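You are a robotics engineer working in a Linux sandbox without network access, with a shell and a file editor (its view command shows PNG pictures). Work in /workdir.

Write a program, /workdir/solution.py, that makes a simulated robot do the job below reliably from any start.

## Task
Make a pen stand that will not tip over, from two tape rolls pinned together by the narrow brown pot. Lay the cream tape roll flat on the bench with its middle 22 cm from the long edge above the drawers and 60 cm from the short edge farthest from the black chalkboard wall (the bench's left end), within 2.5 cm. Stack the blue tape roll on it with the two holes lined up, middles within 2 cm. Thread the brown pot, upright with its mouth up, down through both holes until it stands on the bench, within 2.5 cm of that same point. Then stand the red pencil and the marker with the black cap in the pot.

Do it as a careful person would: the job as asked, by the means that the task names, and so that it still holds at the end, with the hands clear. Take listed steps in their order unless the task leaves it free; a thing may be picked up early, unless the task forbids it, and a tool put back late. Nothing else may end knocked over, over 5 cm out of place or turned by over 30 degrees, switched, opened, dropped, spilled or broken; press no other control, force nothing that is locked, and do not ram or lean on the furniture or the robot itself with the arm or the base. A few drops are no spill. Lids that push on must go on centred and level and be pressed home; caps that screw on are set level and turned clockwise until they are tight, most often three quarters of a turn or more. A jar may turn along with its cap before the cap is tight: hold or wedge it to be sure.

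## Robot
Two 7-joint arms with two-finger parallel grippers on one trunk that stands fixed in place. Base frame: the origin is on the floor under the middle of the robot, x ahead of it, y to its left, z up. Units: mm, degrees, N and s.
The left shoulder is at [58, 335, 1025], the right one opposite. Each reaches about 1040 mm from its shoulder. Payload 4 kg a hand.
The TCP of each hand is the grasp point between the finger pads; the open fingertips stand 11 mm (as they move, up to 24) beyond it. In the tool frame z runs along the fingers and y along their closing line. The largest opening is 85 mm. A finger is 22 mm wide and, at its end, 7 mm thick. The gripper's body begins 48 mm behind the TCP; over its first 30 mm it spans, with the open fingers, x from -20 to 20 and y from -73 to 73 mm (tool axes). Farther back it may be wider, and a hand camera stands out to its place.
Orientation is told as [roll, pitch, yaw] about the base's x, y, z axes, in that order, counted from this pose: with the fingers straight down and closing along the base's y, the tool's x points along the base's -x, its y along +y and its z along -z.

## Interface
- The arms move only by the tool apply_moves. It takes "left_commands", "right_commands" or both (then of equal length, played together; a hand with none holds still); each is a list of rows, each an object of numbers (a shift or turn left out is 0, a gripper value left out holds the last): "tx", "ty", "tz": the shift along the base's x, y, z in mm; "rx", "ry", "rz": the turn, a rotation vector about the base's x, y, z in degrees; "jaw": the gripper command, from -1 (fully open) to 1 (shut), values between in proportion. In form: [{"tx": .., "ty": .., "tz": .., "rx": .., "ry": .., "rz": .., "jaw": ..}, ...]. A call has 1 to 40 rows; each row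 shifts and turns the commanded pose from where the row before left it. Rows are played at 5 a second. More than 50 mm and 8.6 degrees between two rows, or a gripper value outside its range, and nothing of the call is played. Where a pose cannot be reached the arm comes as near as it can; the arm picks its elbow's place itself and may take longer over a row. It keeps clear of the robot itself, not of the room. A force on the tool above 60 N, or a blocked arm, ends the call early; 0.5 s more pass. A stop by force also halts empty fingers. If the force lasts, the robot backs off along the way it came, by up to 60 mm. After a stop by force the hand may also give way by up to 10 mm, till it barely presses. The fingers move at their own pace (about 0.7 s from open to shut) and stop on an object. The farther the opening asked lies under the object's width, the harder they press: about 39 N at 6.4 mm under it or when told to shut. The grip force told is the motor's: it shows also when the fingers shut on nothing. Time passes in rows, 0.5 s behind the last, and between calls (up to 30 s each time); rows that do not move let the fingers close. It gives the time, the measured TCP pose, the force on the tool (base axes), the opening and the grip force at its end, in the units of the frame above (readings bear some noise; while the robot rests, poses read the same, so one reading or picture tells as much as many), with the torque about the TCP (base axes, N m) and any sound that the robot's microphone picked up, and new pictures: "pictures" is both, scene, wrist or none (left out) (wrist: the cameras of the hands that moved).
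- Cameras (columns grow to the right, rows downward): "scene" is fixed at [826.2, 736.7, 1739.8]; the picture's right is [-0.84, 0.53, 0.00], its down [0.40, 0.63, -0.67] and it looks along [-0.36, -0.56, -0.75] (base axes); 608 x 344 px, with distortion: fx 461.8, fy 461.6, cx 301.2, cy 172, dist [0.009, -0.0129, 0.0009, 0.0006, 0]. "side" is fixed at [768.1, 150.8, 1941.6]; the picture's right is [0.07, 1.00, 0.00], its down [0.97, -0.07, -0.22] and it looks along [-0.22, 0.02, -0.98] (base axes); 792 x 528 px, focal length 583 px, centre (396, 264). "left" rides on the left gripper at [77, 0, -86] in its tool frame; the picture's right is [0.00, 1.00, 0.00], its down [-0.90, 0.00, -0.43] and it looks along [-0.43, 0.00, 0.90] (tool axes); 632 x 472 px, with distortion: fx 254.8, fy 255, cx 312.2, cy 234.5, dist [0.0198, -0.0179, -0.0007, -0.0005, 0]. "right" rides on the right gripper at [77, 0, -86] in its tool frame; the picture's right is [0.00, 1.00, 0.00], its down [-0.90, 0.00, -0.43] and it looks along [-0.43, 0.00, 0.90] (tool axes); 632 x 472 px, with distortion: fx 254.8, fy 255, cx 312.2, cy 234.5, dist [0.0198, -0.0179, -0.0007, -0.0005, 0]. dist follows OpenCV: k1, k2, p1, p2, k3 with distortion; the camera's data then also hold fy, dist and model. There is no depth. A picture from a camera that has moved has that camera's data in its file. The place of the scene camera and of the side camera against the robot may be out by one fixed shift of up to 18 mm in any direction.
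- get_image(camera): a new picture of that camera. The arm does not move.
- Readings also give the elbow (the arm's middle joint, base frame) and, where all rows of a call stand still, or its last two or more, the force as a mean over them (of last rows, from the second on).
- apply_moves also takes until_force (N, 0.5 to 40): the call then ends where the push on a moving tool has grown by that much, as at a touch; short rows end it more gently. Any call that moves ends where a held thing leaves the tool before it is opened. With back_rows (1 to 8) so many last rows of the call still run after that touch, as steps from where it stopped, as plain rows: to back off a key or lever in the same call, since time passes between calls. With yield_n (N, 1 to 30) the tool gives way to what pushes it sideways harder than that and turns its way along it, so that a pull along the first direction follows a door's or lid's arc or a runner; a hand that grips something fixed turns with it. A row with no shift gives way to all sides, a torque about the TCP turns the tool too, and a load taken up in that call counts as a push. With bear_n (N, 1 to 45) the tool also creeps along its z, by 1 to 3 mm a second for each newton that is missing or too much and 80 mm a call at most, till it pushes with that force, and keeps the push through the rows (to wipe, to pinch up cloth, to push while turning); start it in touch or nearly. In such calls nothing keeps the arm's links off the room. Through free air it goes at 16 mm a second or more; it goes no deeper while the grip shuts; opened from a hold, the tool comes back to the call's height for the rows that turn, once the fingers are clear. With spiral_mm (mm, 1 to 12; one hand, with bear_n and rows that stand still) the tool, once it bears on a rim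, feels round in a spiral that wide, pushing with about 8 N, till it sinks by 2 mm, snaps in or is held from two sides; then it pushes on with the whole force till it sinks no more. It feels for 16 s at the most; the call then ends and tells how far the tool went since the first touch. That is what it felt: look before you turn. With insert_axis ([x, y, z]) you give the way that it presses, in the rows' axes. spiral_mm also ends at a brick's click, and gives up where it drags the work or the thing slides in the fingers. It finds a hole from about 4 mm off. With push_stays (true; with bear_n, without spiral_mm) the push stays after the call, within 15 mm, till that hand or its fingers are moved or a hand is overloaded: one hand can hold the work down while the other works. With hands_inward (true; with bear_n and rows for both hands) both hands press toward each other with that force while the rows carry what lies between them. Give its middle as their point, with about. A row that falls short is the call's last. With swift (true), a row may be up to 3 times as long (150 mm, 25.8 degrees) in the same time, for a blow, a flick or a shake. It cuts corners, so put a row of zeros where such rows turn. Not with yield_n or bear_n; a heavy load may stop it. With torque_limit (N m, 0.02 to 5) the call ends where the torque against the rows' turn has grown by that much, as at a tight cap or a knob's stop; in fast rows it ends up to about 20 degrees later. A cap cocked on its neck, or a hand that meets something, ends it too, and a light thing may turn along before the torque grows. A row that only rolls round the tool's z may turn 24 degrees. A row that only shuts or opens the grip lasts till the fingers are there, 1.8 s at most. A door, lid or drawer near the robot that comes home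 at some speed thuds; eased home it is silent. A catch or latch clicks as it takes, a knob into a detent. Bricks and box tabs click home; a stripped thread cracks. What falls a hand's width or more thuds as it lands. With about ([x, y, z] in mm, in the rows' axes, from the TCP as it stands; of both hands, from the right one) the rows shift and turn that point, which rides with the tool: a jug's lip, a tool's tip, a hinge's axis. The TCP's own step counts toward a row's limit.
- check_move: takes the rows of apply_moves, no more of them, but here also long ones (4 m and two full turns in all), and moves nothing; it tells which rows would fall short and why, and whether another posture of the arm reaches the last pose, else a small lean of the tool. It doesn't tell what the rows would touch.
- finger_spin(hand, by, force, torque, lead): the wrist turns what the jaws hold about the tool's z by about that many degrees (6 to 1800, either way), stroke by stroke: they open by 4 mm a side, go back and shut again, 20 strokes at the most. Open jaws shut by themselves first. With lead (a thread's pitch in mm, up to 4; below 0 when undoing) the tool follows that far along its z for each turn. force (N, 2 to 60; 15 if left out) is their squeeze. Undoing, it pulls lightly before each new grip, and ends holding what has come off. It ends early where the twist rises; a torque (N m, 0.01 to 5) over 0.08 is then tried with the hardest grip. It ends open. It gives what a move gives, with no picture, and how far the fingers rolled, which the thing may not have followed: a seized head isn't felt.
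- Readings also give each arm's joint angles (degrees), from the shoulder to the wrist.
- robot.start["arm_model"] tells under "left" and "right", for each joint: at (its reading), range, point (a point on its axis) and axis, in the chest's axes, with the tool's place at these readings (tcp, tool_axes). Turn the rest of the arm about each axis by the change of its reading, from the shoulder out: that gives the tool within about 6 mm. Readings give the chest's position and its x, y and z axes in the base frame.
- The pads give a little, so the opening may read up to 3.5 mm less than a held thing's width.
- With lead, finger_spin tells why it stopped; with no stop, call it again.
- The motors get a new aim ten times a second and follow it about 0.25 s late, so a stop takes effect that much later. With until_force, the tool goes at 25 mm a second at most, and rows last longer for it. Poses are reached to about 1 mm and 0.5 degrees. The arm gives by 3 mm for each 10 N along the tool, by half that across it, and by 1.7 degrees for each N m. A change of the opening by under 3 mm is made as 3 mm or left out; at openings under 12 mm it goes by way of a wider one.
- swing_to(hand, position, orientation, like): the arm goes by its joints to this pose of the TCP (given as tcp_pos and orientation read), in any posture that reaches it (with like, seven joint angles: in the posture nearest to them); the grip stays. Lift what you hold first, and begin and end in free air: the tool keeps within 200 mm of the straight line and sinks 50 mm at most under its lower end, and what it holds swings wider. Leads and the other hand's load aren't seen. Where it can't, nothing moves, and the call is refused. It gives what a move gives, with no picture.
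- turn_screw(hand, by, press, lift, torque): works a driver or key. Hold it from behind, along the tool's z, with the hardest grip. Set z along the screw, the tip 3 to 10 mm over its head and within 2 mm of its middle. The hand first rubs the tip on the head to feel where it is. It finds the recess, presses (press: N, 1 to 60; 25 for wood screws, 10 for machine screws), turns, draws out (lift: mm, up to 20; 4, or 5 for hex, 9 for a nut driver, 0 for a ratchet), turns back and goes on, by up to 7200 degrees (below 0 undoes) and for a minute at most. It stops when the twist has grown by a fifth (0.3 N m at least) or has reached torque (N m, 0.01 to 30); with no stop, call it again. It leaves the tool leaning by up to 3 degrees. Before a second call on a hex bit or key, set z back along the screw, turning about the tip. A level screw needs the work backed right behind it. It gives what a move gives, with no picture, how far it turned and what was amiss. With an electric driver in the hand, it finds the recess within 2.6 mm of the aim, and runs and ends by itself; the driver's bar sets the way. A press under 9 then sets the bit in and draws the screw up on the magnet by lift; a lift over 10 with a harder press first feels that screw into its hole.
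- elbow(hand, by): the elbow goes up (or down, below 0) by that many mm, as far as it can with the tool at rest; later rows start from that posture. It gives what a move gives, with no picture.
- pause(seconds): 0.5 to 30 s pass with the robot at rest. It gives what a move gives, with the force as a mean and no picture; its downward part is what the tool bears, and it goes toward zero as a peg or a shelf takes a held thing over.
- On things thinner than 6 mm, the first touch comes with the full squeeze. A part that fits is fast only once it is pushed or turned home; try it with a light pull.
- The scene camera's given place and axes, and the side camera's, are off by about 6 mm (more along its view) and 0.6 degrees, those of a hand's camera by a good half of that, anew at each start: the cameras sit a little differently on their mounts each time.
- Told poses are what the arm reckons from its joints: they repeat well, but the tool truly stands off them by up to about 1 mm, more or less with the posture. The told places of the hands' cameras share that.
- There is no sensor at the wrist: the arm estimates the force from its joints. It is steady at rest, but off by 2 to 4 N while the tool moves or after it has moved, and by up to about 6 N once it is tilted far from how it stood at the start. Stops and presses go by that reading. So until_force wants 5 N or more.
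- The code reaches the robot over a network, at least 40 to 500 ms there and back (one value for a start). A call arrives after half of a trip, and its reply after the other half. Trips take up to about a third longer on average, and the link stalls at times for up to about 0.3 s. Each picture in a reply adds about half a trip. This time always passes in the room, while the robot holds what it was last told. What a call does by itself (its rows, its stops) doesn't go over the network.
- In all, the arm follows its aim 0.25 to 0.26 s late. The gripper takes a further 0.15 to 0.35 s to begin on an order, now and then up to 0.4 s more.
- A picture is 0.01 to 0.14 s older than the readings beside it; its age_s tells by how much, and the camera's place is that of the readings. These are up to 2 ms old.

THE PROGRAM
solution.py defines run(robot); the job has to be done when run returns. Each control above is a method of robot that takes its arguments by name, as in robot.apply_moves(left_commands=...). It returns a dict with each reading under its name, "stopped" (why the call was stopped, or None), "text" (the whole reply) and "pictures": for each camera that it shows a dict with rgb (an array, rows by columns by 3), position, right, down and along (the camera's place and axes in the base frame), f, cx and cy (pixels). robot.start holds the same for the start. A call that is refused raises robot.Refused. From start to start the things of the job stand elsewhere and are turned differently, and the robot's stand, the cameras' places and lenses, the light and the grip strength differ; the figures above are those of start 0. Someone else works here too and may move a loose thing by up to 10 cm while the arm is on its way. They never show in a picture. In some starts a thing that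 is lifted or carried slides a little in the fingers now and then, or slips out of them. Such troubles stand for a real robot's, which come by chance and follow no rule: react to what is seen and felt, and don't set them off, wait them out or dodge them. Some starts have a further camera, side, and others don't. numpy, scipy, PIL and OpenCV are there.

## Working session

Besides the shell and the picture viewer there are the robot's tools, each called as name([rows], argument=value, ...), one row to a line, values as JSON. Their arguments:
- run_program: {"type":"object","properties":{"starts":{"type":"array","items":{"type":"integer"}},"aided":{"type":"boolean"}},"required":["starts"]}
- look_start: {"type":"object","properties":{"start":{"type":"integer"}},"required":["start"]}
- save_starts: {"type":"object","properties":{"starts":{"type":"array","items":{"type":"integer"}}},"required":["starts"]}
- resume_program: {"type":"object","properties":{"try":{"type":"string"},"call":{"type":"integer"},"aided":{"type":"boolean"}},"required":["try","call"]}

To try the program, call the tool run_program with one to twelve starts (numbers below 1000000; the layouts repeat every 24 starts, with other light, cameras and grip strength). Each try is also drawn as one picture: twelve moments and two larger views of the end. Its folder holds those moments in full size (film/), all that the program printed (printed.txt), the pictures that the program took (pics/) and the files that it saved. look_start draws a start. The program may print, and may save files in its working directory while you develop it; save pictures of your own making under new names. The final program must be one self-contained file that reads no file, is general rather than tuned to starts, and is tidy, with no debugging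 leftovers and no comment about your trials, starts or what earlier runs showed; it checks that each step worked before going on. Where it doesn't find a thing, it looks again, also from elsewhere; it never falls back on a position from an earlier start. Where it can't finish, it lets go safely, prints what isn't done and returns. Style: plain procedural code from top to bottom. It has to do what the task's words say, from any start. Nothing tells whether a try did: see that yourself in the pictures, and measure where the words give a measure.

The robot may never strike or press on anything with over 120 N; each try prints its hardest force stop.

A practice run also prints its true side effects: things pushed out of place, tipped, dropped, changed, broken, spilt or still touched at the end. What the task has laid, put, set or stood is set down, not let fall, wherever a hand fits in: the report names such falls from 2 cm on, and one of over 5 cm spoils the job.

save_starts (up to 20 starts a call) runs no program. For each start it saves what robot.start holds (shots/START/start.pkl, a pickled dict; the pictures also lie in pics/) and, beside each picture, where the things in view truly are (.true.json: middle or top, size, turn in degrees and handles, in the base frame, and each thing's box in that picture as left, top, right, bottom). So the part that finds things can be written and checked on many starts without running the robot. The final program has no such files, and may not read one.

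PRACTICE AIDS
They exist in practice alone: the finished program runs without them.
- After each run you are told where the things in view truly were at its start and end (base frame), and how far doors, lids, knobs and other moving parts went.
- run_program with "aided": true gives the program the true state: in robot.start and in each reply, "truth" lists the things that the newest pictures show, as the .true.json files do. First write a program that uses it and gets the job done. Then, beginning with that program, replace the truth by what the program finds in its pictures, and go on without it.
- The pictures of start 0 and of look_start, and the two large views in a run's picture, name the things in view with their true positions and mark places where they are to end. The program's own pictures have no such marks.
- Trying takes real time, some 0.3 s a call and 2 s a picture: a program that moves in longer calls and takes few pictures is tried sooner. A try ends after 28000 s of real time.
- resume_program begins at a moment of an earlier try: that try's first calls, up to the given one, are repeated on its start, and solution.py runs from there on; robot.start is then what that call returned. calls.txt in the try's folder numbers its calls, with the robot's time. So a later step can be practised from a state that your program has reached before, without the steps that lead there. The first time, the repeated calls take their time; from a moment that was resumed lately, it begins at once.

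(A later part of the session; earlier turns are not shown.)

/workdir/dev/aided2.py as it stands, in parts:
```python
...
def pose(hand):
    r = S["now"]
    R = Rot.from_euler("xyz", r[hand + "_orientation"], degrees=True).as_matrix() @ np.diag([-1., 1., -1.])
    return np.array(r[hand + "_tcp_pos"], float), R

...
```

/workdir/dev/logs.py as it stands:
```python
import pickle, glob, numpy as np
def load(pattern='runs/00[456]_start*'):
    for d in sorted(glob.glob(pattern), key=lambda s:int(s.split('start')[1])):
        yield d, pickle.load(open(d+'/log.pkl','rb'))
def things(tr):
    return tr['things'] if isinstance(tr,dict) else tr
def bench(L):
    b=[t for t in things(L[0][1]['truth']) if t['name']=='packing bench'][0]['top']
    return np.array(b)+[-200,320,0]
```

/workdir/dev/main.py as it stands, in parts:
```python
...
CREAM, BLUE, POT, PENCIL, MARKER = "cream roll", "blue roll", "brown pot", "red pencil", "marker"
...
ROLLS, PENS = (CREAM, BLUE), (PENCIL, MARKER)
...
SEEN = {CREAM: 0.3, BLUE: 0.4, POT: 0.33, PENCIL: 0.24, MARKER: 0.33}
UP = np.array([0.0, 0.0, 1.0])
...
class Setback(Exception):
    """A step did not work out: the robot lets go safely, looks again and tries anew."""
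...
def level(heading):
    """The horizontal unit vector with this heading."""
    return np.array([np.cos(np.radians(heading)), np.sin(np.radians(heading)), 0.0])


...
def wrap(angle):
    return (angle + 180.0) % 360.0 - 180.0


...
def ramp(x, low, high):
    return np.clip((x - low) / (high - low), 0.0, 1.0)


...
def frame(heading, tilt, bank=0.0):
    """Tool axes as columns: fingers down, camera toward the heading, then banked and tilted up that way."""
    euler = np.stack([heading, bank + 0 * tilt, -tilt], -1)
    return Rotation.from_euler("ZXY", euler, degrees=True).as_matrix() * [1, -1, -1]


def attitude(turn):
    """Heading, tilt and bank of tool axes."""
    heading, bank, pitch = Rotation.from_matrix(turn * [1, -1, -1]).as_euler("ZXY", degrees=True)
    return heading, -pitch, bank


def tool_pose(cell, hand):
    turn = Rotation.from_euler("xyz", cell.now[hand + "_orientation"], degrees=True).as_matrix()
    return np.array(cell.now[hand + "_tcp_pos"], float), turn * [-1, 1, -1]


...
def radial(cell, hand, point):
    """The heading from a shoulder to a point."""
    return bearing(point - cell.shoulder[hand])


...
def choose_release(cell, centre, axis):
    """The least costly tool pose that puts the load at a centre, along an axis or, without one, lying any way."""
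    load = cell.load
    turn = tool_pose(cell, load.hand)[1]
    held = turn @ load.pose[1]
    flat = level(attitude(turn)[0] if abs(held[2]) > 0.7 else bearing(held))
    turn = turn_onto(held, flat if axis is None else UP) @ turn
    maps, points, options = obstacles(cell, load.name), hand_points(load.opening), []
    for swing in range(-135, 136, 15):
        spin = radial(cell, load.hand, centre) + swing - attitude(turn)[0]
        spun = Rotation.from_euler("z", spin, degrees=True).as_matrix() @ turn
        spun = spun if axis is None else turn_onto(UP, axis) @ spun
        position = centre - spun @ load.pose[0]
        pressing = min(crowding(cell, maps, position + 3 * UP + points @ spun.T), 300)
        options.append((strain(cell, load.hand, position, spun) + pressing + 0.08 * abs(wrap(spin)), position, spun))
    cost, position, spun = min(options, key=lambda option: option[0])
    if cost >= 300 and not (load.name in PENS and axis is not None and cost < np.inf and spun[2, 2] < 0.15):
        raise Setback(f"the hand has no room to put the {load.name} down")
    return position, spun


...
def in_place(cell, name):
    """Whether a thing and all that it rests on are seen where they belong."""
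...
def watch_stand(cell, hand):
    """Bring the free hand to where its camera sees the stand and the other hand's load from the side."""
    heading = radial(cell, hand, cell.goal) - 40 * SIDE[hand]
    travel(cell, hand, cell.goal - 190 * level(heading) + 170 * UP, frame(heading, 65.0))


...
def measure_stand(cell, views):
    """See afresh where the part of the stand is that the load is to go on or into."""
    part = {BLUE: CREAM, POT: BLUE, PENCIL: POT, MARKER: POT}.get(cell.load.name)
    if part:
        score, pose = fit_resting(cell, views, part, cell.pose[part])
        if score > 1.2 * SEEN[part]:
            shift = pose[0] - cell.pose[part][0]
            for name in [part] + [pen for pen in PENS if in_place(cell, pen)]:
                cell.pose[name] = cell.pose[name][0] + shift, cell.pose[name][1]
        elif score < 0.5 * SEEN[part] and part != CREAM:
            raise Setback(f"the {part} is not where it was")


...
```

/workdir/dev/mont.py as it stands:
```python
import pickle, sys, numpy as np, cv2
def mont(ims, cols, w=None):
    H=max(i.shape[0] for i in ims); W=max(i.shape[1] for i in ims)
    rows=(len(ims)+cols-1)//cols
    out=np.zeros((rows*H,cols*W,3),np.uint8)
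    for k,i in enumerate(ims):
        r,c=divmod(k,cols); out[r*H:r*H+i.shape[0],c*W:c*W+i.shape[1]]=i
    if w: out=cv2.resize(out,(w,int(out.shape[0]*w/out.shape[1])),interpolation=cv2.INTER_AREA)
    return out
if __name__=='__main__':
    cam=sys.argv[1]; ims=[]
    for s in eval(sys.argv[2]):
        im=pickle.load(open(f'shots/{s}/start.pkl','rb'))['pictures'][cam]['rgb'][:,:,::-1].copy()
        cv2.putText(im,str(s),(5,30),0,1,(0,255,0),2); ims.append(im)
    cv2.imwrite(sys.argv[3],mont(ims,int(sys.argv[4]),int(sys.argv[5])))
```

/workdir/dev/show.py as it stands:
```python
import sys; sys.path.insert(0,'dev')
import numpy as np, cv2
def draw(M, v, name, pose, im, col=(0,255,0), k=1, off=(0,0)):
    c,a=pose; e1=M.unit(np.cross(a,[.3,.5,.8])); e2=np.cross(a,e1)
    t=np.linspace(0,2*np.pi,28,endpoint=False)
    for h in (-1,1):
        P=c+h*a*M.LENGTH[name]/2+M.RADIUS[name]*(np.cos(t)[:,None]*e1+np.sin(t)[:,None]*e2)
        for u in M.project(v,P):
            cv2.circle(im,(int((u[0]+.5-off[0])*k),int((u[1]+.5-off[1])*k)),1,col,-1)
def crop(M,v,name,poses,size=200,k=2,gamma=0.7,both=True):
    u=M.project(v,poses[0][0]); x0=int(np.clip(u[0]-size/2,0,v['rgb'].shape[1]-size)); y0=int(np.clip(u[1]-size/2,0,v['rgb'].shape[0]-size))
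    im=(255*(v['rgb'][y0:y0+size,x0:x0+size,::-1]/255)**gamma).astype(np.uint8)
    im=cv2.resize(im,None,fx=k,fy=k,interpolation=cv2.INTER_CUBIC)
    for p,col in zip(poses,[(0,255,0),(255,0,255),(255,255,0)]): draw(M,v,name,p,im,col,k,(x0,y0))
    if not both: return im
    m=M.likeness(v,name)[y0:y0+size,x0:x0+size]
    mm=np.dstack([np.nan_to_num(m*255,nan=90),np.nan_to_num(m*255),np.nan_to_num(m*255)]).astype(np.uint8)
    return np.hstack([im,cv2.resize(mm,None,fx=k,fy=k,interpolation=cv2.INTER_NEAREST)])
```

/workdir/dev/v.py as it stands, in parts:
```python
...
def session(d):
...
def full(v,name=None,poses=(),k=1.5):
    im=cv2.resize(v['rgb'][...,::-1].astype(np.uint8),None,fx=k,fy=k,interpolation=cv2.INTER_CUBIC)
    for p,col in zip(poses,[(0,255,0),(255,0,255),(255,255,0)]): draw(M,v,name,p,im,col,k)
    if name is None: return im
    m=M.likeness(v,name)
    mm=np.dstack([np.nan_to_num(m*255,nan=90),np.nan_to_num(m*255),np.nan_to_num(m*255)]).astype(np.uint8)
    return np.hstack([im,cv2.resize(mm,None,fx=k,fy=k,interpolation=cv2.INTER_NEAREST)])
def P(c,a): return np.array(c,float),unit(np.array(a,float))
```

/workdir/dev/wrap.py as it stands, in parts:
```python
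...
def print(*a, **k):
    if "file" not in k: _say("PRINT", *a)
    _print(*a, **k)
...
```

```bash
cd /workdir; cut -c1-170 runs/013_start17/dbg.txt | grep -v "locate [brm]" | sed -n 4,48p; for s in 16 19; do echo; grep -h "measure_\|touch" runs/013_start$s/dbg.txt | cut -c1-170; done
```

```text
13 goal [662.0 2.0 850.1] [180.0, 90.5] {'left': '[0.4 -3.8 -10.6]', 'right': '[-2.6 1.0 3.2]'}
13 locate cream roll 0.62 [706.5 68.3 862.6] [0.00 0.00 1.00] err [2.5 -2.7 0.6] truetilt 0
17 locate cream roll 0.57 [706.7 68.5 862.6] [0.00 0.00 1.00] err [2.7 -2.5 0.6] truetilt 0
17 GRASP cream roll left [720.2 113.8 880.4] [-22 20 0] direct True cost 0
19     keep_aim cream roll 0.64 [705.4 70.4 862.6] [0.00 0.00 1.00] moved [-1.4 1.9 0.0] 0.0 err [1.4 -0.6 0.6] truetilt 0
21     keep_aim cream roll 0.04 [701.2 64.2 862.6] [0.00 0.00 1.00] moved [-4.2 -6.2 0.0] 0.0 err [1.2 -27.8 -0.4] truetilt 0
23 PRINT Setback: the cream roll has moved
26 locate cream roll 0.57 [693.5 133.1 862.6] [0.00 0.00 1.00] err [3.5 -2.9 0.6] truetilt 0
26 GRASP cream roll left [705.4 178.6 879.6] [-18 10 0] direct True cost -7
28     keep_aim cream roll 0.69 [691.9 135.0 862.6] [0.00 0.00 1.00] moved [-1.6 1.9 0.0] 0.0 err [1.9 -1.0 0.6] truetilt 0
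30     keep_aim cream roll 0.62 [691.4 135.8 862.6] [0.00 0.00 1.00] moved [-0.5 0.7 0.0] 0.0 err [1.4 -0.2 0.6] truetilt 0
33     keep_aim cream roll 0.56 [690.2 134.6 862.6] [0.00 0.00 1.00] moved [-1.2 -1.1 0.0] 0.0 err [0.2 -1.4 0.6] truetilt 0
38     measure_load cream roll 0.58 [663.1 2.8 881.7] [-0.07 0.06 1.00] moved [0.7 1.5 -0.6] 4.8 err [0.1 0.8 -1.3] truetilt 4
41     measure_load cream roll 0.58 [662.4 2.5 883.2] [-0.01 0.01 1.00] moved [0.8 0.0 -0.1] 1.1 err [0.4 0.5 0.2] truetilt 1
44     measure_load cream roll 0.64 [662.1 2.4 882.8] [0.04 0.00 1.00] moved [-0.1 0.4 0.7] 2.0 err [0.1 1.4 -0.2] truetilt 2
47     measure_load cream roll 0.57 [662.3 1.8 882.2] [-0.03 0.01 1.00] moved [-0.1 -0.4 -0.5] 1.6 err [1.3 0.8 -0.8] truetilt 2
50     measure_load cream roll 0.64 [661.8 2.2 882.4] [0.03 -0.00 1.00] moved [0.6 0.8 0.5] 1.1 err [0.8 1.2 -0.6] truetilt 2
53     measure_load cream roll 0.63 [615.7 232.9 888.9] [-0.01 -0.01 1.00] moved [-1.2 0.5 -0.0] 0.8 err [0.7 1.9 0.9] truetilt 2
56     touch -0.7 [5 6 0] [8 38 3 85 -1 52 -10]
58 PRINT Setback: the cream roll does not come to rest where it should
62 locate cream roll 0.57 [619.0 228.0 862.6] [0.00 0.00 1.00] err [3.0 -2.0 0.6] truetilt 0
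62 GRASP cream roll left [625.4 274.6 879.6] [-11 10 0] direct True cost -16
64     keep_aim cream roll 0.68 [617.9 228.6 862.6] [0.00 0.00 1.00] moved [-1.1 0.6 0.0] 0.0 err [1.9 -1.4 0.6] truetilt 0
66     keep_aim cream roll 0.61 [618.2 230.1 862.6] [0.00 0.00 1.00] moved [0.3 1.5 0.0] 0.0 err [2.2 0.1 0.6] truetilt 0
69     keep_aim cream roll 0.56 [615.7 228.5 862.6] [0.00 0.00 1.00] moved [-2.5 -1.6 0.0] 0.0 err [-0.3 -1.5 0.6] truetilt 0
74     measure_load cream roll 0.59 [662.9 3.6 880.5] [-0.05 0.02 1.00] moved [1.4 2.2 -1.6] 3.1 err [0.9 1.6 -0.5] truetilt 4
77     touch -0.9 [-14 7 -0] [26 53 1 54 1 66 -12]
83 locate cream roll 0.55 [664.6 -1.1 862.6] [0.00 0.00 1.00] err [1.6 -2.1 0.6] truetilt 0
83 GRASP blue roll right [657.1 -263.6 879.6] [-9 10 0] direct True cost -15
85     keep_aim blue roll 0.85 [666.9 -216.7 862.6] [0.00 0.00 1.00] moved [-0.0 0.9 0.0] 0.0 err [0.9 -1.7 0.6] truetilt 0
87     keep_aim blue roll 0.84 [667.0 -215.5 862.6] [0.00 0.00 1.00] moved [0.2 1.2 0.0] 0.0 err [1.0 -0.5 0.6] truetilt 0
90     keep_aim blue roll 0.82 [667.6 -214.7 862.6] [0.00 0.00 1.00] moved [0.5 0.8 0.0] 0.0 err [1.6 0.3 0.6] truetilt 0
95     measure_load blue roll 0.93 [666.0 -1.8 910.1] [-0.01 -0.01 1.00] moved [1.2 -0.4 2.3] 0.9 err [1.0 0.2 1.1] truetilt 1
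95     measure_stand cream roll 0.23 [661.4 -4.1 862.6] [0.00 0.00 1.00] moved [-3.2 -3.0 0.0] 0.0 err [-1.6 -5.1 0.6] truetilt 0
98     touch 1.4 [14 10 -1] [25 50 -2 56 5 65 -14]
104 GRASP brown pot right [788.8 -125.8 935.1] [16 30 0] direct True cost -2
106     keep_aim brown pot 0.72 [790.2 -123.5 900.1] [0.00 0.00 1.00] moved [-1.5 1.5 0.0] 0.0 err [0.2 -1.5 0.1] truetilt 0
108     keep_aim brown pot 0.72 [790.6 -122.3 900.1] [0.00 0.00 1.00] moved [0.4 1.2 0.0] 0.0 err [0.6 -0.3 0.1] truetilt 0
111     keep_aim brown pot 0.70 [790.3 -120.7 900.1] [0.00 0.00 1.00] moved [-0.2 1.6 0.0] 0.0 err [0.3 1.3 0.1] truetilt 0
116     measure_load brown pot 0.74 [666.1 -2.7 965.3] [-0.04 -0.00 1.00] moved [0.5 -0.1 -2.3] 2.1 err [1.1 0.3 -2.7] truetilt 0
116     measure_stand blue roll 0.85 [665.4 -1.6 887.6] [0.00 0.00 1.00] moved [0.2 1.4 0.0] 0.0 err [1.4 -0.6 0.6] truetilt 0
119     touch -1.9 [29 28 1] [25 39 -6 79 4 34 -3]
125 GRASP red pencil left [504.1 250.5 874.7] [93 -0 0] direct True cost -9
127     keep_aim red pencil 0.45 [505.7 184.3 854.1] [-0.03 1.00 0.00] moved [-1.4 -5.3 0.0] 0.9 err [1.7 -6.7 0.1] truetilt 0
129     keep_aim red pencil 0.74 [505.7 165.4 854.1] [-0.04 1.00 0.00] moved [0.1 -19.9 0.0] 0.2 err [1.7 -25.6 0.1] truetilt 0

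11     touch -0.0 [8 0 0] [4 41 -6 80 4 59 -3]
28     measure_load cream roll 0.67 [712.0 7.6 882.5] [-0.01 0.00 1.00] moved [0.4 2.1 0.0] 0.6 err [-0.0 0.6 0.5] truetilt 0
31     touch -0.6 [3 10 0] [27 57 4 46 1 69 -28]
49     measure_load blue roll 0.94 [716.0 1.7 909.5] [-0.01 0.00 1.00] moved [1.6 -1.2 2.3] 0.6 err [1.0 -0.3 2.5] truetilt 0
49     measure_stand cream roll 0.22 [713.7 4.5 862.7] [0.00 0.00 1.00] moved [-1.8 1.1 0.0] 0.0 err [0.7 1.5 0.7] truetilt 0
52     touch 2.7 [-3 9 0] [25 57 -1 40 6 74 -30]
70     measure_load brown pot 0.73 [715.9 0.3 966.9] [-0.01 0.03 1.00] moved [-0.1 -2.9 -0.8] 1.9 err [0.9 -1.7 -2.1] truetilt 0
70     measure_stand blue roll 0.81 [716.7 2.3 887.7] [0.00 0.00 1.00] moved [0.3 -0.1 0.0] 0.0 err [1.7 -0.7 0.7] truetilt 0
73     touch -1.0 [27 40 2] [21 41 -8 82 7 17 -5]
86     touch -1.5 [97 -0 0] [22 40 26 85 -19 59 -89]
93     measure_load red pencil 0.83 [730.2 5.4 1055.0] [0.08 -0.01 1.00] moved [1.6 0.9 -2.9] 1.0 err [1.2 1.4 3.0] truetilt 85
93     measure_stand brown pot 0.42 [714.7 11.0 900.2] [0.00 0.00 1.00] moved [-0.4 5.7 0.0] 0.0 err [1.7 5.0 0.2] truetilt 0
96     touch 2.5 [-26 86 -3] [19 46 -8 113 1 -63 2]
109     touch -1.9 [89 0 0] [20 51 -22 63 17 69 48]
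116     measure_load marker 0.63 [709.0 -5.0 1036.7] [-0.02 0.04 1.00] moved [1.6 -1.6 -0.7] 2.2 err [1.0 -2.0 5.7] truetilt 0
116     measure_stand brown pot 0.48 [712.6 10.0 900.2] [0.00 0.00 1.00] moved [-3.3 5.3 0.0] 0.0 err [-0.4 4.0 0.2] truetilt 0
119     touch 1.5 [27 90 2] [33 52 8 116 -1 -78 -8]

12     touch 2.6 [13 0 0] [6 46 -13 70 10 64 -6]
29     measure_load cream roll 0.53 [707.8 55.9 885.1] [-0.02 -0.01 1.00] moved [-2.4 0.8 2.7] 0.8 err [-1.2 -0.1 2.1] truetilt 1
32     touch 2.1 [-23 19 -0] [33 49 12 66 -12 47 4]
50     measure_load blue roll 0.94 [713.0 54.6 907.4] [0.00 -0.00 1.00] moved [0.1 -0.0 0.7] 0.3 err [-1.0 1.6 0.4] truetilt 0
50     measure_stand cream roll 0.27 [711.3 41.0 862.6] [0.00 0.00 1.00] moved [-1.0 -13.4 0.0] 0.0 err [0.3 -13.0 0.6] truetilt 0
53     touch 0.5 [31 30 -0] [21 49 -11 67 10 35 -2]
71     measure_load brown pot 0.73 [712.2 53.3 966.0] [-0.01 -0.04 1.00] moved [-1.3 -1.5 -1.6] 2.5 err [0.2 -0.7 -1.0] truetilt 0
71     measure_stand blue roll 0.82 [713.4 54.5 887.6] [0.00 0.00 1.00] moved [-0.6 0.2 0.0] 0.0 err [0.4 0.5 0.6] truetilt 0
74     touch -0.2 [31 58 -1] [34 43 5 96 4 -16 -6]
87     touch -1.4 [-99 -0 0] [38 35 18 92 -12 54 -116]
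94     measure_load red pencil 0.82 [726.6 54.0 1056.6] [0.08 -0.00 1.00] moved [0.7 -0.3 -1.0] 0.6 err [-0.4 0.0 2.6] truetilt 86
94     measure_stand brown pot 0.57 [712.8 52.7 900.1] [0.00 0.00 1.00] moved [-0.1 -1.1 0.0] 0.0 err [-0.2 -1.3 0.1] truetilt 0
97     touch 3.0 [30 85 3] [31 47 3 107 2 -59 -6]
110     touch -1.4 [90 0 0] [38 49 17 64 -14 69 -112]
117     measure_load marker 0.36 [698.4 61.0 1041.0] [-0.03 0.01 1.00] moved [-3.3 1.1 3.5] 1.9 err [-4.6 -1.0 11.0] truetilt 0
117     measure_stand brown pot 0.47 [711.0 52.9 900.1] [0.00 0.00 1.00] moved [-2.1 -0.8 0.0] 0.0 err [-2.0 -1.1 0.1] truetilt 0
120     touch 6.2 [-24 88 0] [27 50 6 121 1 -78 -5]
```

```bash
cd /workdir; cat > dev/t10.py <<'EOF'
from v import *
L,cell,view=session('runs/013_start17')
for k in range(34,54):
    r=L[k][1]
    if r['call']!='get_image':
        cell.now=r; p,t=tool_pose(cell,'left'); print(k,L[k][0][-34:],p.round(0),np.round(attitude(t)),r['stopped'])
ims=[]
L,cell,view=session('runs/013_start19')
ims.append(full(view(117),MARKER,[P([698.4,61,1041],[-.03,0,1])],1)); print(L[117][1]['args'])
ims.append(full(view(49),CREAM,[P([711,54,862.6],UP)],1))
L,cell,view=session('runs/013_start16')
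ims.append(full(view(115),POT,[P([712.6,10,900],UP)],1))
cv2.imwrite('dev/m1.png',np.vstack(ims))
EOF
python dev/t10.py
```

```text
34 run/do_step/pick_up/set_jaws/play [703. 181. 880.] [-18.  10.   0.] None
35 o_step/set_down/travel/follow/play [683.  45. 899.] [-29.  10.   0.] None
36 own/watch_stand/travel/follow/play [683.  44. 899.] [-29.  10.  -0.] None
39 o_step/set_down/travel/follow/play [672.  46. 902.] [-14.   5.   1.] None
42 o_step/set_down/travel/follow/play [660.  47. 901.] [1. 5. 2.] None
45 o_step/set_down/travel/follow/play [671.  46. 901.] [-14.   7.   2.] None
48 o_step/set_down/travel/follow/play [659.  46. 901.] [1. 5. 2.] None
51 let_go/set_down/travel/follow/play [611. 276. 907.] [5. 7. 2.] None
{'camera': 'right'}
```

View /workdir/dev/m1.png

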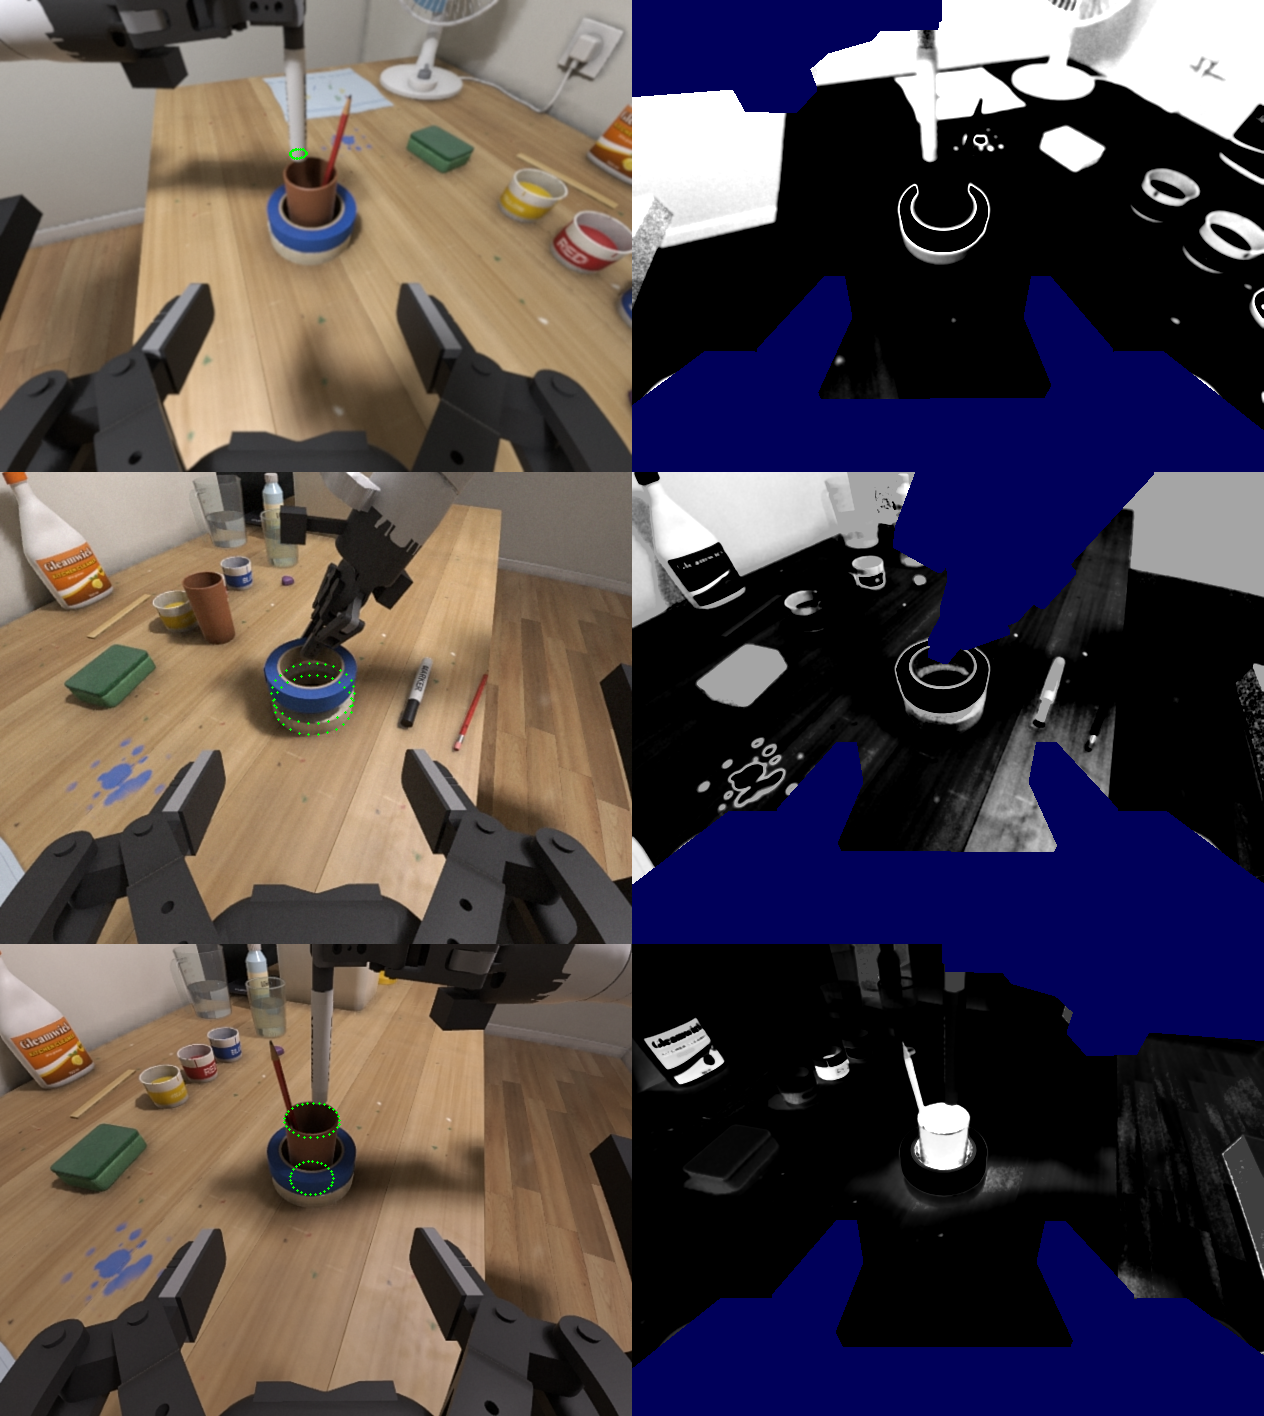

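```bash
cd /workdir; python - <<'EOF'
s=open('dev/main.py').read()
def rep(a,b):
    global s
    assert s.count(a)==1,(s.count(a),a)
    s=s.replace(a,b)
rep('''    for swing in range(-135, 136, 15):
        spin = radial(cell, load.hand, centre) + swing - attitude(turn)[0]
        spun''','''    for spin in range(-180, 180, 15):
        spun''')
rep("+ pressing + 0.08 * abs(wrap(spin)), position, spun))","+ pressing + (15 if spin else 0), position, spun))")
rep('''        if score > 1.2 * SEEN[part]:
            shift = pose[0] - cell.pose[part][0]
            for name in [part] + [pen for pen in PENS if in_place(cell, pen)]:
                cell.pose[name] = cell.pose[name][0] + shift, cell.pose[name][1]
        elif score < 0.5 * SEEN[part] and part != CREAM:
            raise Setback(f"the {part} is not where it was")
''','''        if score < 0.6 * SEEN[part] and part != CREAM:
            raise Setback(f"the {part} is not where it was")
        shift = (pose[0] - cell.pose[part][0]) * ramp(score / SEEN[part], 1.1, 2.0)
        for name in [part] + [pen for pen in PENS if in_place(cell, pen)]:
            cell.pose[name] = cell.pose[name][0] + shift, cell.pose[name][1]
''')
rep('''    """See afresh where the part of the stand is that the load is to go on or into."""''','''    """See afresh the part of the stand that the load is to go on or into; a faint sight of it counts for less."""''')
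rep("cell.goal - 190 * level(heading) + 170 * UP, frame(heading, 65.0))","cell.goal - 180 * level(heading) + 195 * UP, frame(heading, 62.0))")
open('dev/main.py','w').write(s)
EOF
cat dev/main.py dev/wrap.py > solution.py
cat > dev/sum.py <<'EOF'
import sys,glob,re
for d in sorted(glob.glob(sys.argv[1]),key=lambda s:int(s.split('start')[1])):
    print('==',d)
    for l in open(d+'/dbg.txt'):
        l=l.rstrip()
        m=re.search(r'err \[(\S+) (\S+) (\S+)\]',l)
        bad=m and (abs(complex(float(m[1]),float(m[2])))>(11 if 'pencil' in l or 'marker' in l else 5.5))
        t=re.search(r'touch (\S+)',l)
        if 'PRINT' in l or 'MISSING' in l or bad or (t and (t[1]=='None' or abs(float(t[1]))>7)) or 'direct False' in l: print('  ',l[:170])
EOF
```

```text
(no output)
```

run_program(starts=[20,21,22,23,24,25], aided=true)

```text
start 20: the program ran to its end; ended at 277 s after 127 calls; force stops 0; side effects: none; picture: runs/014_start20/film.png
truly, at the start (base frame, mm): masking tape middle [618.0, 173.0, 862.0], turned 69.0 degrees; packing bench top [812.0, -270.0, 850.0], turned -90.0 degrees; masking tape middle [636.0, -103.0, 862.0], turned 1.0 degrees; brush pot middle [737.0, 16.0, 900.0], turned -169.0 degrees; pencil middle [523.0, 402.0, 854.0], turned 153.0 degrees; brush pot top [737.0, 16.0, 854.0], turned -169.0 degrees; marker middle [482.0, -36.0, 858.0], turned -90.0 degrees; marker cap middle [483.0, 18.0, 858.0], turned -90.0 degrees; left bench drawer middle [599.0, 277.0, 730.0], slid to 0.0 (shut 0.0, open 360.0); middle bench drawer middle [599.0, -270.0, 730.0], slid to 0.0 (shut 0.0, open 360.0)
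truly, at the end (base frame, mm): masking tape middle [612.0, 54.0, 862.0], turned 70.0 degrees; packing bench top [812.0, -270.0, 850.0], turned -90.0 degrees; masking tape middle [613.0, 53.0, 887.0], turned 1.0 degrees; brush pot middle [611.0, 54.0, 900.0], turned -168.0 degrees; pencil middle [631.0, 59.0, 938.0], turned -157.0 degrees; brush pot top [611.0, 54.0, 854.0], turned -168.0 degrees; marker middle [606.0, 67.0, 918.0], turned 16.0 degrees; marker cap middle [606.0, 67.0, 972.0], turned 16.0 degrees
truly, parts that move: left bench drawer slides from 0 (shut) to 360 (open) mm: 0 at the start, 0 to 0 on the way, 0 at the end; middle bench drawer slides from 0 (shut) to 360 (open) mm: 0 at the start, 0 to 0 on the way, 0 at the end; desk fan speed dial turns from 0 (shut) to 120 (open) degrees: 0 at the start, 0 to 0 on the way, 0 at the end
The pen stand is built and both pens stand in it.

start 21: the program ran to its end; ended at 237 s after 126 calls; force stops 0; side effects: none; picture: runs/014_start21/film.png
truly, at the start (base frame, mm): masking tape middle [640.0, 100.0, 862.0], turned -76.0 degrees; packing bench top [812.0, -270.0, 850.0], turned -90.0 degrees; masking tape middle [583.0, -127.0, 862.0], turned -95.0 degrees; brush pot middle [822.0, -60.0, 900.0], turned 141.0 degrees; pencil middle [420.0, 164.0, 854.0], turned -86.0 degrees; brush pot top [822.0, -60.0, 854.0], turned 141.0 degrees; marker middle [482.0, -36.0, 858.0], turned -90.0 degrees; marker cap middle [483.0, 18.0, 858.0], turned -90.0 degrees; left bench drawer middle [599.0, 277.0, 730.0], slid to 0.0 (shut 0.0, open 360.0)
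truly, at the end (base frame, mm): masking tape middle [615.0, 52.0, 862.0], turned -76.0 degrees; packing bench top [812.0, -270.0, 850.0], turned -90.0 degrees; masking tape middle [617.0, 51.0, 887.0], turned -97.0 degrees; brush pot middle [614.0, 55.0, 900.0], turned 141.0 degrees; pencil middle [633.0, 52.0, 937.0], turned 173.0 degrees; brush pot top [614.0, 55.0, 854.0], turned 141.0 degrees; marker middle [609.0, 68.0, 918.0], turned -1.0 degrees; marker cap middle [609.0, 68.0, 972.0], turned -1.0 degrees
truly, parts that move: left bench drawer slides from 0 (shut) to 360 (open) mm: 0 at the start, 0 to 0 on the way, 0 at the end; desk fan speed dial turns from 0 (shut) to 120 (open) degrees: 0 at the start, 0 to 0 on the way, 0 at the end
The pen stand is built and both pens stand in it.

start 22: the program ran to its end; ended at 296 s after 125 calls; force stops 0; side effects: none; picture: runs/014_start22/film.png
truly, at the start (base frame, mm): masking tape middle [717.0, 100.0, 862.0], turned -147.0 degrees; packing bench top [912.0, -270.0, 850.0], turned -90.0 degrees; masking tape middle [724.0, -139.0, 862.0], turned -58.0 degrees; brush pot middle [874.0, -48.0, 900.0], turned 158.0 degrees; pencil middle [567.0, 150.0, 854.0], turned 111.0 degrees; brush pot top [874.0, -48.0, 854.0], turned 158.0 degrees; marker middle [582.0, -36.0, 858.0], turned -90.0 degrees; marker cap middle [583.0, 18.0, 858.0], turned -90.0 degrees
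truly, at the end (base frame, mm): masking tape middle [710.0, 52.0, 862.0], turned -146.0 degrees; packing bench top [912.0, -270.0, 850.0], turned -90.0 degrees; masking tape middle [710.0, 52.0, 887.0], turned -58.0 degrees; brush pot middle [709.0, 53.0, 900.0], turned 156.0 degrees; pencil middle [730.0, 55.0, 939.0], turned 9.0 degrees; brush pot top [709.0, 53.0, 854.0], turned 156.0 degrees; marker middle [699.0, 57.0, 918.0], turned -16.0 degrees; marker cap middle [699.0, 57.0, 972.0], turned -16.0 degrees
truly, parts that move: left bench drawer slides from 0 (shut) to 360 (open) mm: 0 at the start, 0 to 0 on the way, 0 at the end; middle bench drawer slides from 0 (shut) to 360 (open) mm: 0 at the start, 0 to 0 on the way, 0 at the end
The pen stand is built and both pens stand in it.

start 23: the program ran to its end; ended at 293 s after 135 calls; force stops 0; side effects: none; picture: runs/014_start23/film.png
truly, at the start (base frame, mm): masking tape middle [764.0, 200.0, 862.0], turned -97.0 degrees; packing bench top [912.0, -320.0, 850.0], turned -90.0 degrees; masking tape middle [728.0, -195.0, 862.0], turned -32.0 degrees; brush pot middle [869.0, -40.0, 900.0], turned -131.0 degrees; pencil middle [590.0, 192.0, 854.0], turned -103.0 degrees; brush pot top [869.0, -40.0, 854.0], turned -131.0 degrees; marker middle [582.0, -86.0, 858.0], turned -90.0 degrees; marker cap middle [582.0, -32.0, 858.0], turned -90.0 degrees
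truly, at the end (base frame, mm): masking tape middle [711.0, 2.0, 862.0], turned -97.0 degrees; packing bench top [912.0, -320.0, 850.0], turned -90.0 degrees; masking tape middle [713.0, 1.0, 887.0], turned -33.0 degrees; brush pot middle [712.0, 2.0, 900.0], turned -130.0 degrees; pencil middle [732.0, 0.0, 939.0], turned -179.0 degrees; brush pot top [712.0, 2.0, 854.0], turned -130.0 degrees; marker middle [703.0, 9.0, 918.0], turned 15.0 degrees; marker cap middle [703.0, 9.0, 972.0], turned 15.0 degrees
truly, parts that move: left bench drawer slides from 0 (shut) to 360 (open) mm: 0 at the start, 0 to 0 on the way, 0 at the end; desk fan speed dial turns from 0 (shut) to 120 (open) degrees: 0 at the start, 0 to 0 on the way, 0 at the end; desk fan vanes turns from 0 (shut) to 180 (open) degrees: 0 at the start, 0 to 0 on the way, 0 at the end; middle bench drawer slides from 0 (shut) to 360 (open) mm: 0 at the start, 0 to 0 on the way, 0 at the end
Setback: the red pencil has moved
The pen stand is built and both pens stand in it.

start 24: the program ran to its end; ended at 409 s after 230 calls; force stops 0; side effects: none; picture: runs/014_start24/film.png
truly, at the start (base frame, mm): masking tape middle [779.0, 252.0, 862.0], turned 103.0 degrees; packing bench top [912.0, -270.0, 850.0], turned -90.0 degrees; masking tape middle [689.0, -145.0, 862.0], turned 129.0 degrees; brush pot middle [841.0, -72.0, 900.0], turned -45.0 degrees; pencil middle [548.0, 283.0, 854.0], turned -93.0 degrees; brush pot top [841.0, -72.0, 854.0], turned -45.0 degrees; marker middle [582.0, -36.0, 858.0], turned -90.0 degrees; marker cap middle [583.0, 18.0, 858.0], turned -90.0 degrees; middle bench drawer middle [699.0, -270.0, 730.0], slid to 0.0 (shut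 0.0, open 360.0)
truly, at the end (base frame, mm): masking tape middle [714.0, 56.0, 862.0], turned 91.0 degrees; packing bench top [912.0, -270.0, 850.0], turned -90.0 degrees; masking tape middle [720.0, 53.0, 887.0], turned 113.0 degrees; brush pot middle [720.0, 55.0, 900.0], turned -45.0 degrees; pencil middle [740.0, 59.0, 938.0], turned 27.0 degrees; brush pot top [720.0, 55.0, 854.0], turned -45.0 degrees; marker middle [579.0, -1.0, 858.0], turned -136.0 degrees
truly, parts that move: middle bench drawer slides from 0 (shut) to 360 (open) mm: 0 at the start, 0 to 0 on the way, 0 at the end; left bench drawer slides from 0 (shut) to 360 (open) mm: 0 at the start, 0 to 0 on the way, 0 at the end; desk fan speed dial turns from 0 (shut) to 120 (open) degrees: 0 at the start, 0 to 0 on the way, 0 at the end; desk fan vanes turns from 0 (shut) to 180 (open) degrees: 0 at the start, 0 to 0 on the way, 0 at the end
Setback: the red pencil has moved
Setback: the red pencil has moved
Setback: the red pencil has moved
Setback: the red pencil is not between the fingers
Setback: the red pencil has moved
Setback: the red pencil has moved
Setback: the red pencil has moved
Setback: the red pencil has moved
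Setback: the red pencil has moved
Setback: the red pencil has moved
Setback: the red pencil has moved
Setback: the marker is not between the fingers
Not in place: marker

start 25: the program ran to its end; ended at 245 s after 128 calls; force stops 0; side effects: none; picture: runs/014_start25/film.png
truly, at the start (base frame, mm): masking tape middle [540.0, 76.0, 862.0], turned -87.0 degrees; packing bench top [812.0, -320.0, 850.0], turned -90.0 degrees; masking tape middle [676.0, -197.0, 862.0], turned -74.0 degrees; brush pot middle [727.0, -3.0, 900.0], turned -54.0 degrees; pencil middle [427.0, 190.0, 854.0], turned 63.0 degrees; brush pot top [727.0, -3.0, 854.0], turned -54.0 degrees; marker middle [482.0, -86.0, 858.0], turned -90.0 degrees; marker cap middle [482.0, -32.0, 858.0], turned -90.0 degrees; middle bench drawer middle [599.0, -320.0, 730.0], slid to 0.0 (shut 0.0, open 360.0); left bench drawer middle [599.0, 227.0, 730.0], slid to 0.0 (shut 0.0, open 360.0)
truly, at the end (base frame, mm): masking tape middle [613.0, 2.0, 862.0], turned -88.0 degrees; packing bench top [812.0, -320.0, 850.0], turned -90.0 degrees; masking tape middle [614.0, 1.0, 887.0], turned -76.0 degrees; brush pot middle [612.0, 4.0, 900.0], turned -54.0 degrees; pencil middle [632.0, 8.0, 939.0], turned 20.0 degrees; brush pot top [612.0, 4.0, 854.0], turned -54.0 degrees; marker middle [605.0, 15.0, 918.0], turned 15.0 degrees; marker cap middle [605.0, 15.0, 972.0], turned 15.0 degrees
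truly, parts that move: middle bench drawer slides from 0 (shut) to 360 (open) mm: 0 at the start, 0 to 0 on the way, 0 at the end; left bench drawer slides from 0 (shut) to 360 (open) mm: 0 at the start, 0 to 0 on the way, 0 at the end
The pen stand is built and both pens stand in it.
```

```bash
cd /workdir; python dev/sum.py 'runs/014_start2[01235]'; grep -n "pencil\|marker\|PRINT" runs/014_start24/dbg.txt | grep -v "locate marker" | cut -c1-170 | sed -n 6,90p | cut -d: -f2-
```

```text
== runs/014_start20
   88     keep_aim red pencil 0.77 [503.0 411.7 854.5] [-0.89 0.46 0.00] moved [-15.5 7.3 0.0] 0.8 err [-20.0 9.7 0.5] truetilt 0
   96     touch -9.4 [-26 85 -3] [6 46 -26 133 1 -81 15]
   112     keep_aim marker 0.58 [482.1 -24.2 859.0] [0.03 1.00 0.00] moved [-0.9 3.7 0.0] 1.2 err [0.1 11.8 1.0] truetilt 90
   127 PRINT The pen stand is built and both pens stand in it.
== runs/014_start21
   84     keep_aim red pencil 0.74 [422.6 151.1 854.5] [-0.06 1.00 0.00] moved [0.5 -7.1 0.0] 0.2 err [2.6 -12.9 0.5] truetilt 0
   97     touch -8.6 [-26 84 -3] [24 41 -1 134 2 -78 -2]
   112     keep_aim marker 0.59 [481.5 -24.8 859.0] [0.03 1.00 0.00] moved [-1.1 4.5 0.0] 1.1 err [-0.5 11.2 1.0] truetilt 90
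   126 PRINT The pen stand is built and both pens stand in it.
== runs/014_start22
   111     keep_aim marker 0.58 [582.0 -24.0 859.2] [0.03 1.00 0.00] moved [-0.7 5.0 0.0] 0.7 err [-0.0 12.0 1.2] truetilt 90
   125 PRINT The pen stand is built and both pens stand in it.
== runs/014_start23
   83     keep_aim red pencil 0.68 [584.7 162.1 854.5] [0.24 0.97 0.00] moved [-6.1 -25.1 0.0] 0.1 err [-5.3 -29.9 0.5] truetilt 0
   85 PRINT Setback: the red pencil has moved
   97     keep_aim red pencil 0.75 [583.9 162.5 854.5] [0.24 0.97 0.00] moved [-6.5 -23.4 0.0] 0.1 err [-6.1 -29.5 0.5] truetilt 0
   115     keep_aim marker 0.82 [581.7 -74.6 859.0] [-0.00 1.00 0.00] moved [-0.4 3.3 0.0] 0.3 err [-0.3 11.4 1.0] truetilt 90
   120     keep_aim marker 0.60 [581.5 -73.6 859.0] [0.01 1.00 0.00] moved [-0.2 3.3 0.0] 0.6 err [-0.5 12.4 1.0] truetilt 90
   135 PRINT The pen stand is built and both pens stand in it.
== runs/014_start25
   51     measure_stand cream roll 0.15 [611.5 -6.9 862.5] [0.00 0.00 1.00] moved [-2.1 -8.6 0.0] 0.0 err [-1.5 -8.9 0.5] truetilt 0
   128 PRINT The pen stand is built and both pens stand in it.
84 locate red pencil 0.52 [551.7 279.9 854.1] [0.04 1.00 0.00] err [3.7 -3.1 0.1] truetilt 0
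84 GRASP red pencil left [554.4 340.9 874.7] [87 -0 0] direct True cost -14
86     keep_aim red pencil 0.30 [549.3 276.7 854.1] [0.06 1.00 0.00] moved [-2.4 -3.2 0.0] 1.1 err [1.3 -6.3 0.1] truetilt 0
88     keep_aim red pencil 0.63 [547.6 249.1 854.1] [0.07 1.00 0.00] moved [-1.7 -28.3 0.0] 0.1 err [-0.4 -33.9 0.1] truetilt 0
90 PRINT Setback: the red pencil has moved
93 locate red pencil 0.51 [551.4 279.9 854.1] [0.05 1.00 0.00] err [3.4 -3.1 0.1] truetilt 0
93 GRASP red pencil left [554.2 340.8 874.7] [87 -0 0] direct True cost -11
95     keep_aim red pencil 0.32 [550.0 277.2 854.1] [0.07 1.00 0.00] moved [-1.4 -2.6 0.0] 1.3 err [2.0 -5.8 0.1] truetilt 0
97     keep_aim red pencil 0.63 [547.7 253.4 854.1] [0.07 1.00 0.00] moved [-2.4 -24.4 0.0] 0.1 err [-0.3 -29.6 0.1] truetilt 0
99 PRINT Setback: the red pencil has moved
102 locate red pencil 0.52 [551.4 279.8 854.1] [0.05 1.00 0.00] err [3.4 -3.2 0.1] truetilt 0
102 GRASP red pencil left [554.2 340.7 874.7] [87 -0 0] direct True cost -12
104     keep_aim red pencil 0.33 [549.5 276.7 854.1] [0.06 1.00 0.00] moved [-1.9 -3.2 0.0] 1.1 err [1.5 -6.3 0.1] truetilt 0
106     keep_aim red pencil 0.63 [547.7 246.9 854.1] [0.07 1.00 0.00] moved [-1.9 -30.4 0.0] 0.2 err [-0.3 -36.1 0.1] truetilt 0
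108 PRINT Setback: the red pencil has moved
111 locate red pencil 0.55 [551.5 279.9 854.1] [0.04 1.00 0.00] err [3.5 -3.1 0.1] truetilt 0
111 GRASP red pencil left [554.1 340.8 874.7] [88 -0 0] direct True cost -13
113     keep_aim red pencil 0.30 [549.4 276.5 854.1] [0.06 1.00 0.00] moved [-2.1 -3.4 0.0] 1.2 err [1.4 -6.5 0.1] truetilt 0
115     keep_aim red pencil 0.60 [547.7 254.8 854.1] [0.07 1.00 0.00] moved [-1.7 -22.3 0.0] 0.2 err [-0.3 -28.2 0.1] truetilt 0
120     keep_aim red pencil 0.72 [547.0 251.3 854.1] [0.06 1.00 0.00] moved [-1.8 -19.2 0.0] 0.3 err [-1.0 -31.7 0.1] truetilt 0
124 PRINT Setback: the red pencil is not between the fingers
127 locate red pencil 0.59 [603.4 207.0 854.1] [0.96 0.30 0.00] err [0.4 -1.0 0.1] truetilt 18
127 GRASP red pencil left [661.7 225.0 874.7] [17 -0 0] direct True cost 7
129     keep_aim red pencil 0.32 [597.4 208.0 854.1] [0.95 0.32 0.00] moved [-5.9 1.0 0.0] 1.2 err [-5.6 0.0 0.1] truetilt 18
131     keep_aim red pencil 0.70 [573.5 199.3 854.1] [0.95 0.31 0.00] moved [-25.0 -9.0 0.0] 0.4 err [-29.5 -8.7 0.1] truetilt 18
133 PRINT Setback: the red pencil has moved
136 locate red pencil 0.58 [602.8 206.8 854.1] [0.96 0.30 0.00] err [-0.2 -1.2 0.1] truetilt 18
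136 GRASP red pencil left [661.1 224.9 874.7] [17 -0 0] direct True cost -8
138     keep_aim red pencil 0.30 [597.1 208.6 854.1] [0.95 0.32 0.00] moved [-5.7 1.8 0.0] 1.5 err [-5.9 0.6 0.1] truetilt 18
140     keep_aim red pencil 0.69 [572.5 199.1 854.1] [0.95 0.31 0.00] moved [-25.5 -9.9 0.0] 0.8 err [-30.5 -8.9 0.1] truetilt 18
142 PRINT Setback: the red pencil has moved
145 locate red pencil 0.63 [603.6 206.4 854.1] [0.95 0.30 0.00] err [0.6 -1.6 0.1] truetilt 18
145 GRASP red pencil left [661.8 224.7 874.7] [17 -0 0] direct True cost -9
147     keep_aim red pencil 0.32 [596.0 207.7 854.1] [0.95 0.32 0.00] moved [-7.5 1.2 0.0] 1.1 err [-7.0 -0.3 0.1] truetilt 18
149     keep_aim red pencil 0.65 [574.3 199.6 854.1] [0.95 0.31 0.00] moved [-23.1 -8.5 0.0] 0.2 err [-28.7 -8.4 0.1] truetilt 18
151 PRINT Setback: the red pencil has moved
154 locate red pencil 0.58 [603.0 206.9 854.1] [0.96 0.30 0.00] err [-0.0 -1.1 0.1] truetilt 18
154 GRASP red pencil left [661.3 224.9 874.7] [17 -0 0] direct True cost 7
156     keep_aim red pencil 0.32 [597.3 207.9 854.1] [0.95 0.32 0.00] moved [-5.7 1.0 0.0] 1.2 err [-5.7 -0.1 0.1] truetilt 18
158     keep_aim red pencil 0.66 [573.4 199.6 854.1] [0.95 0.31 0.00] moved [-24.9 -8.7 0.0] 0.4 err [-29.6 -8.4 0.1] truetilt 18
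160 PRINT Setback: the red pencil has moved
163 locate red pencil 0.62 [603.5 206.4 854.1] [0.95 0.30 0.00] err [0.5 -1.6 0.1] truetilt 18
163 GRASP red pencil left [661.7 224.8 874.7] [18 -0 0] direct True cost -7
165     keep_aim red pencil 0.32 [597.8 207.8 854.1] [0.95 0.31 0.00] moved [-5.7 1.4 0.0] 0.7 err [-5.2 -0.2 0.1] truetilt 18
167     keep_aim red pencil 0.63 [572.0 198.9 854.1] [0.95 0.31 0.00] moved [-26.7 -9.2 0.0] 0.2 err [-31.0 -9.1 0.1] truetilt 18
169 PRINT Setback: the red pencil has moved
172 locate red pencil 0.60 [603.0 206.6 854.1] [0.95 0.30 0.00] err [-0.0 -1.4 0.1] truetilt 18
172 GRASP red pencil left [661.2 224.9 874.7] [17 -0 0] direct True cost 15
174     keep_aim red pencil 0.32 [597.5 208.2 854.1] [0.95 0.32 0.00] moved [-5.5 1.5 0.0] 1.0 err [-5.5 0.2 0.1] truetilt 18
176     keep_aim red pencil 0.63 [573.3 199.7 854.1] [0.95 0.32 0.00] moved [-25.1 -8.7 0.0] 0.2 err [-29.7 -8.3 0.1] truetilt 18
178 PRINT Setback: the red pencil has moved
181 locate red pencil 0.59 [602.9 206.7 854.1] [0.95 0.30 0.00] err [-0.1 -1.3 0.1] truetilt 18
181 GRASP red pencil left [661.1 224.8 874.7] [17 -0 0] direct True cost 9
183     keep_aim red pencil 0.31 [598.1 207.9 854.1] [0.95 0.31 0.00] moved [-4.8 1.2 0.0] 1.0 err [-4.9 -0.1 0.1] truetilt 18
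185     keep_aim red pencil 0.62 [574.6 199.9 854.1] [0.95 0.31 0.00] moved [-24.3 -8.3 0.0] 0.0 err [-28.4 -8.1 0.1] truetilt 18
187 PRINT Setback: the red pencil has moved
190 locate red pencil 0.62 [603.2 206.3 854.1] [0.95 0.30 0.00] err [0.2 -1.7 0.1] truetilt 18
190 GRASP red pencil left [545.0 188.0 874.7] [-163 -0 0] direct True cost 11
193     keep_aim red pencil 0.84 [599.4 207.2 854.1] [0.95 0.30 0.00] moved [-3.9 0.9 0.0] 0.1 err [-3.6 -0.8 0.1] truetilt 18
195     keep_aim red pencil 0.76 [600.2 208.2 854.1] [0.95 0.30 0.00] moved [0.2 0.8 0.0] 0.1 err [-2.8 0.2 0.1] truetilt 18
200     keep_aim red pencil 0.54 [600.7 209.4 854.1] [0.95 0.30 0.00] moved [0.8 1.3 0.0] 0.0 err [-2.3 1.4 0.1] truetilt 18
205     measure_load red pencil 0.83 [742.2 56.8 1055.3] [0.07 -0.03 1.00] moved [3.8 3.6 -1.7] 1.8 err [2.2 3.8 1.3] truetilt 88
214 locate red pencil 0.80 [744.9 57.5 941.3] [0.20 0.10 0.97] err [4.9 -1.5 3.3] truetilt 91
214 GRASP marker left [586.8 18.0 873.8] [90 -0 0] direct True cost 24
216     keep_aim marker 0.73 [583.0 -30.5 858.6] [0.02 1.00 0.00] moved [-3.7 4.5 0.0] 0.9 err [1.0 5.5 0.6] truetilt 90
218     keep_aim marker 0.74 [583.3 -30.2 858.6] [0.00 1.00 0.00] moved [0.3 1.2 0.0] 0.8 err [1.3 5.8 0.6] truetilt 90
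223     keep_aim marker 0.56 [582.4 -27.0 858.6] [0.03 1.00 0.00] moved [-0.9 4.1 0.0] 1.4 err [0.4 9.0 0.6] truetilt 90
227 PRINT Setback: the marker is not between the fingers
230 locate red pencil 0.80 [744.8 57.6 941.2] [0.20 0.10 0.98] err [4.8 -1.4 3.2] truetilt 91
230 PRINT Not in place: marker
```

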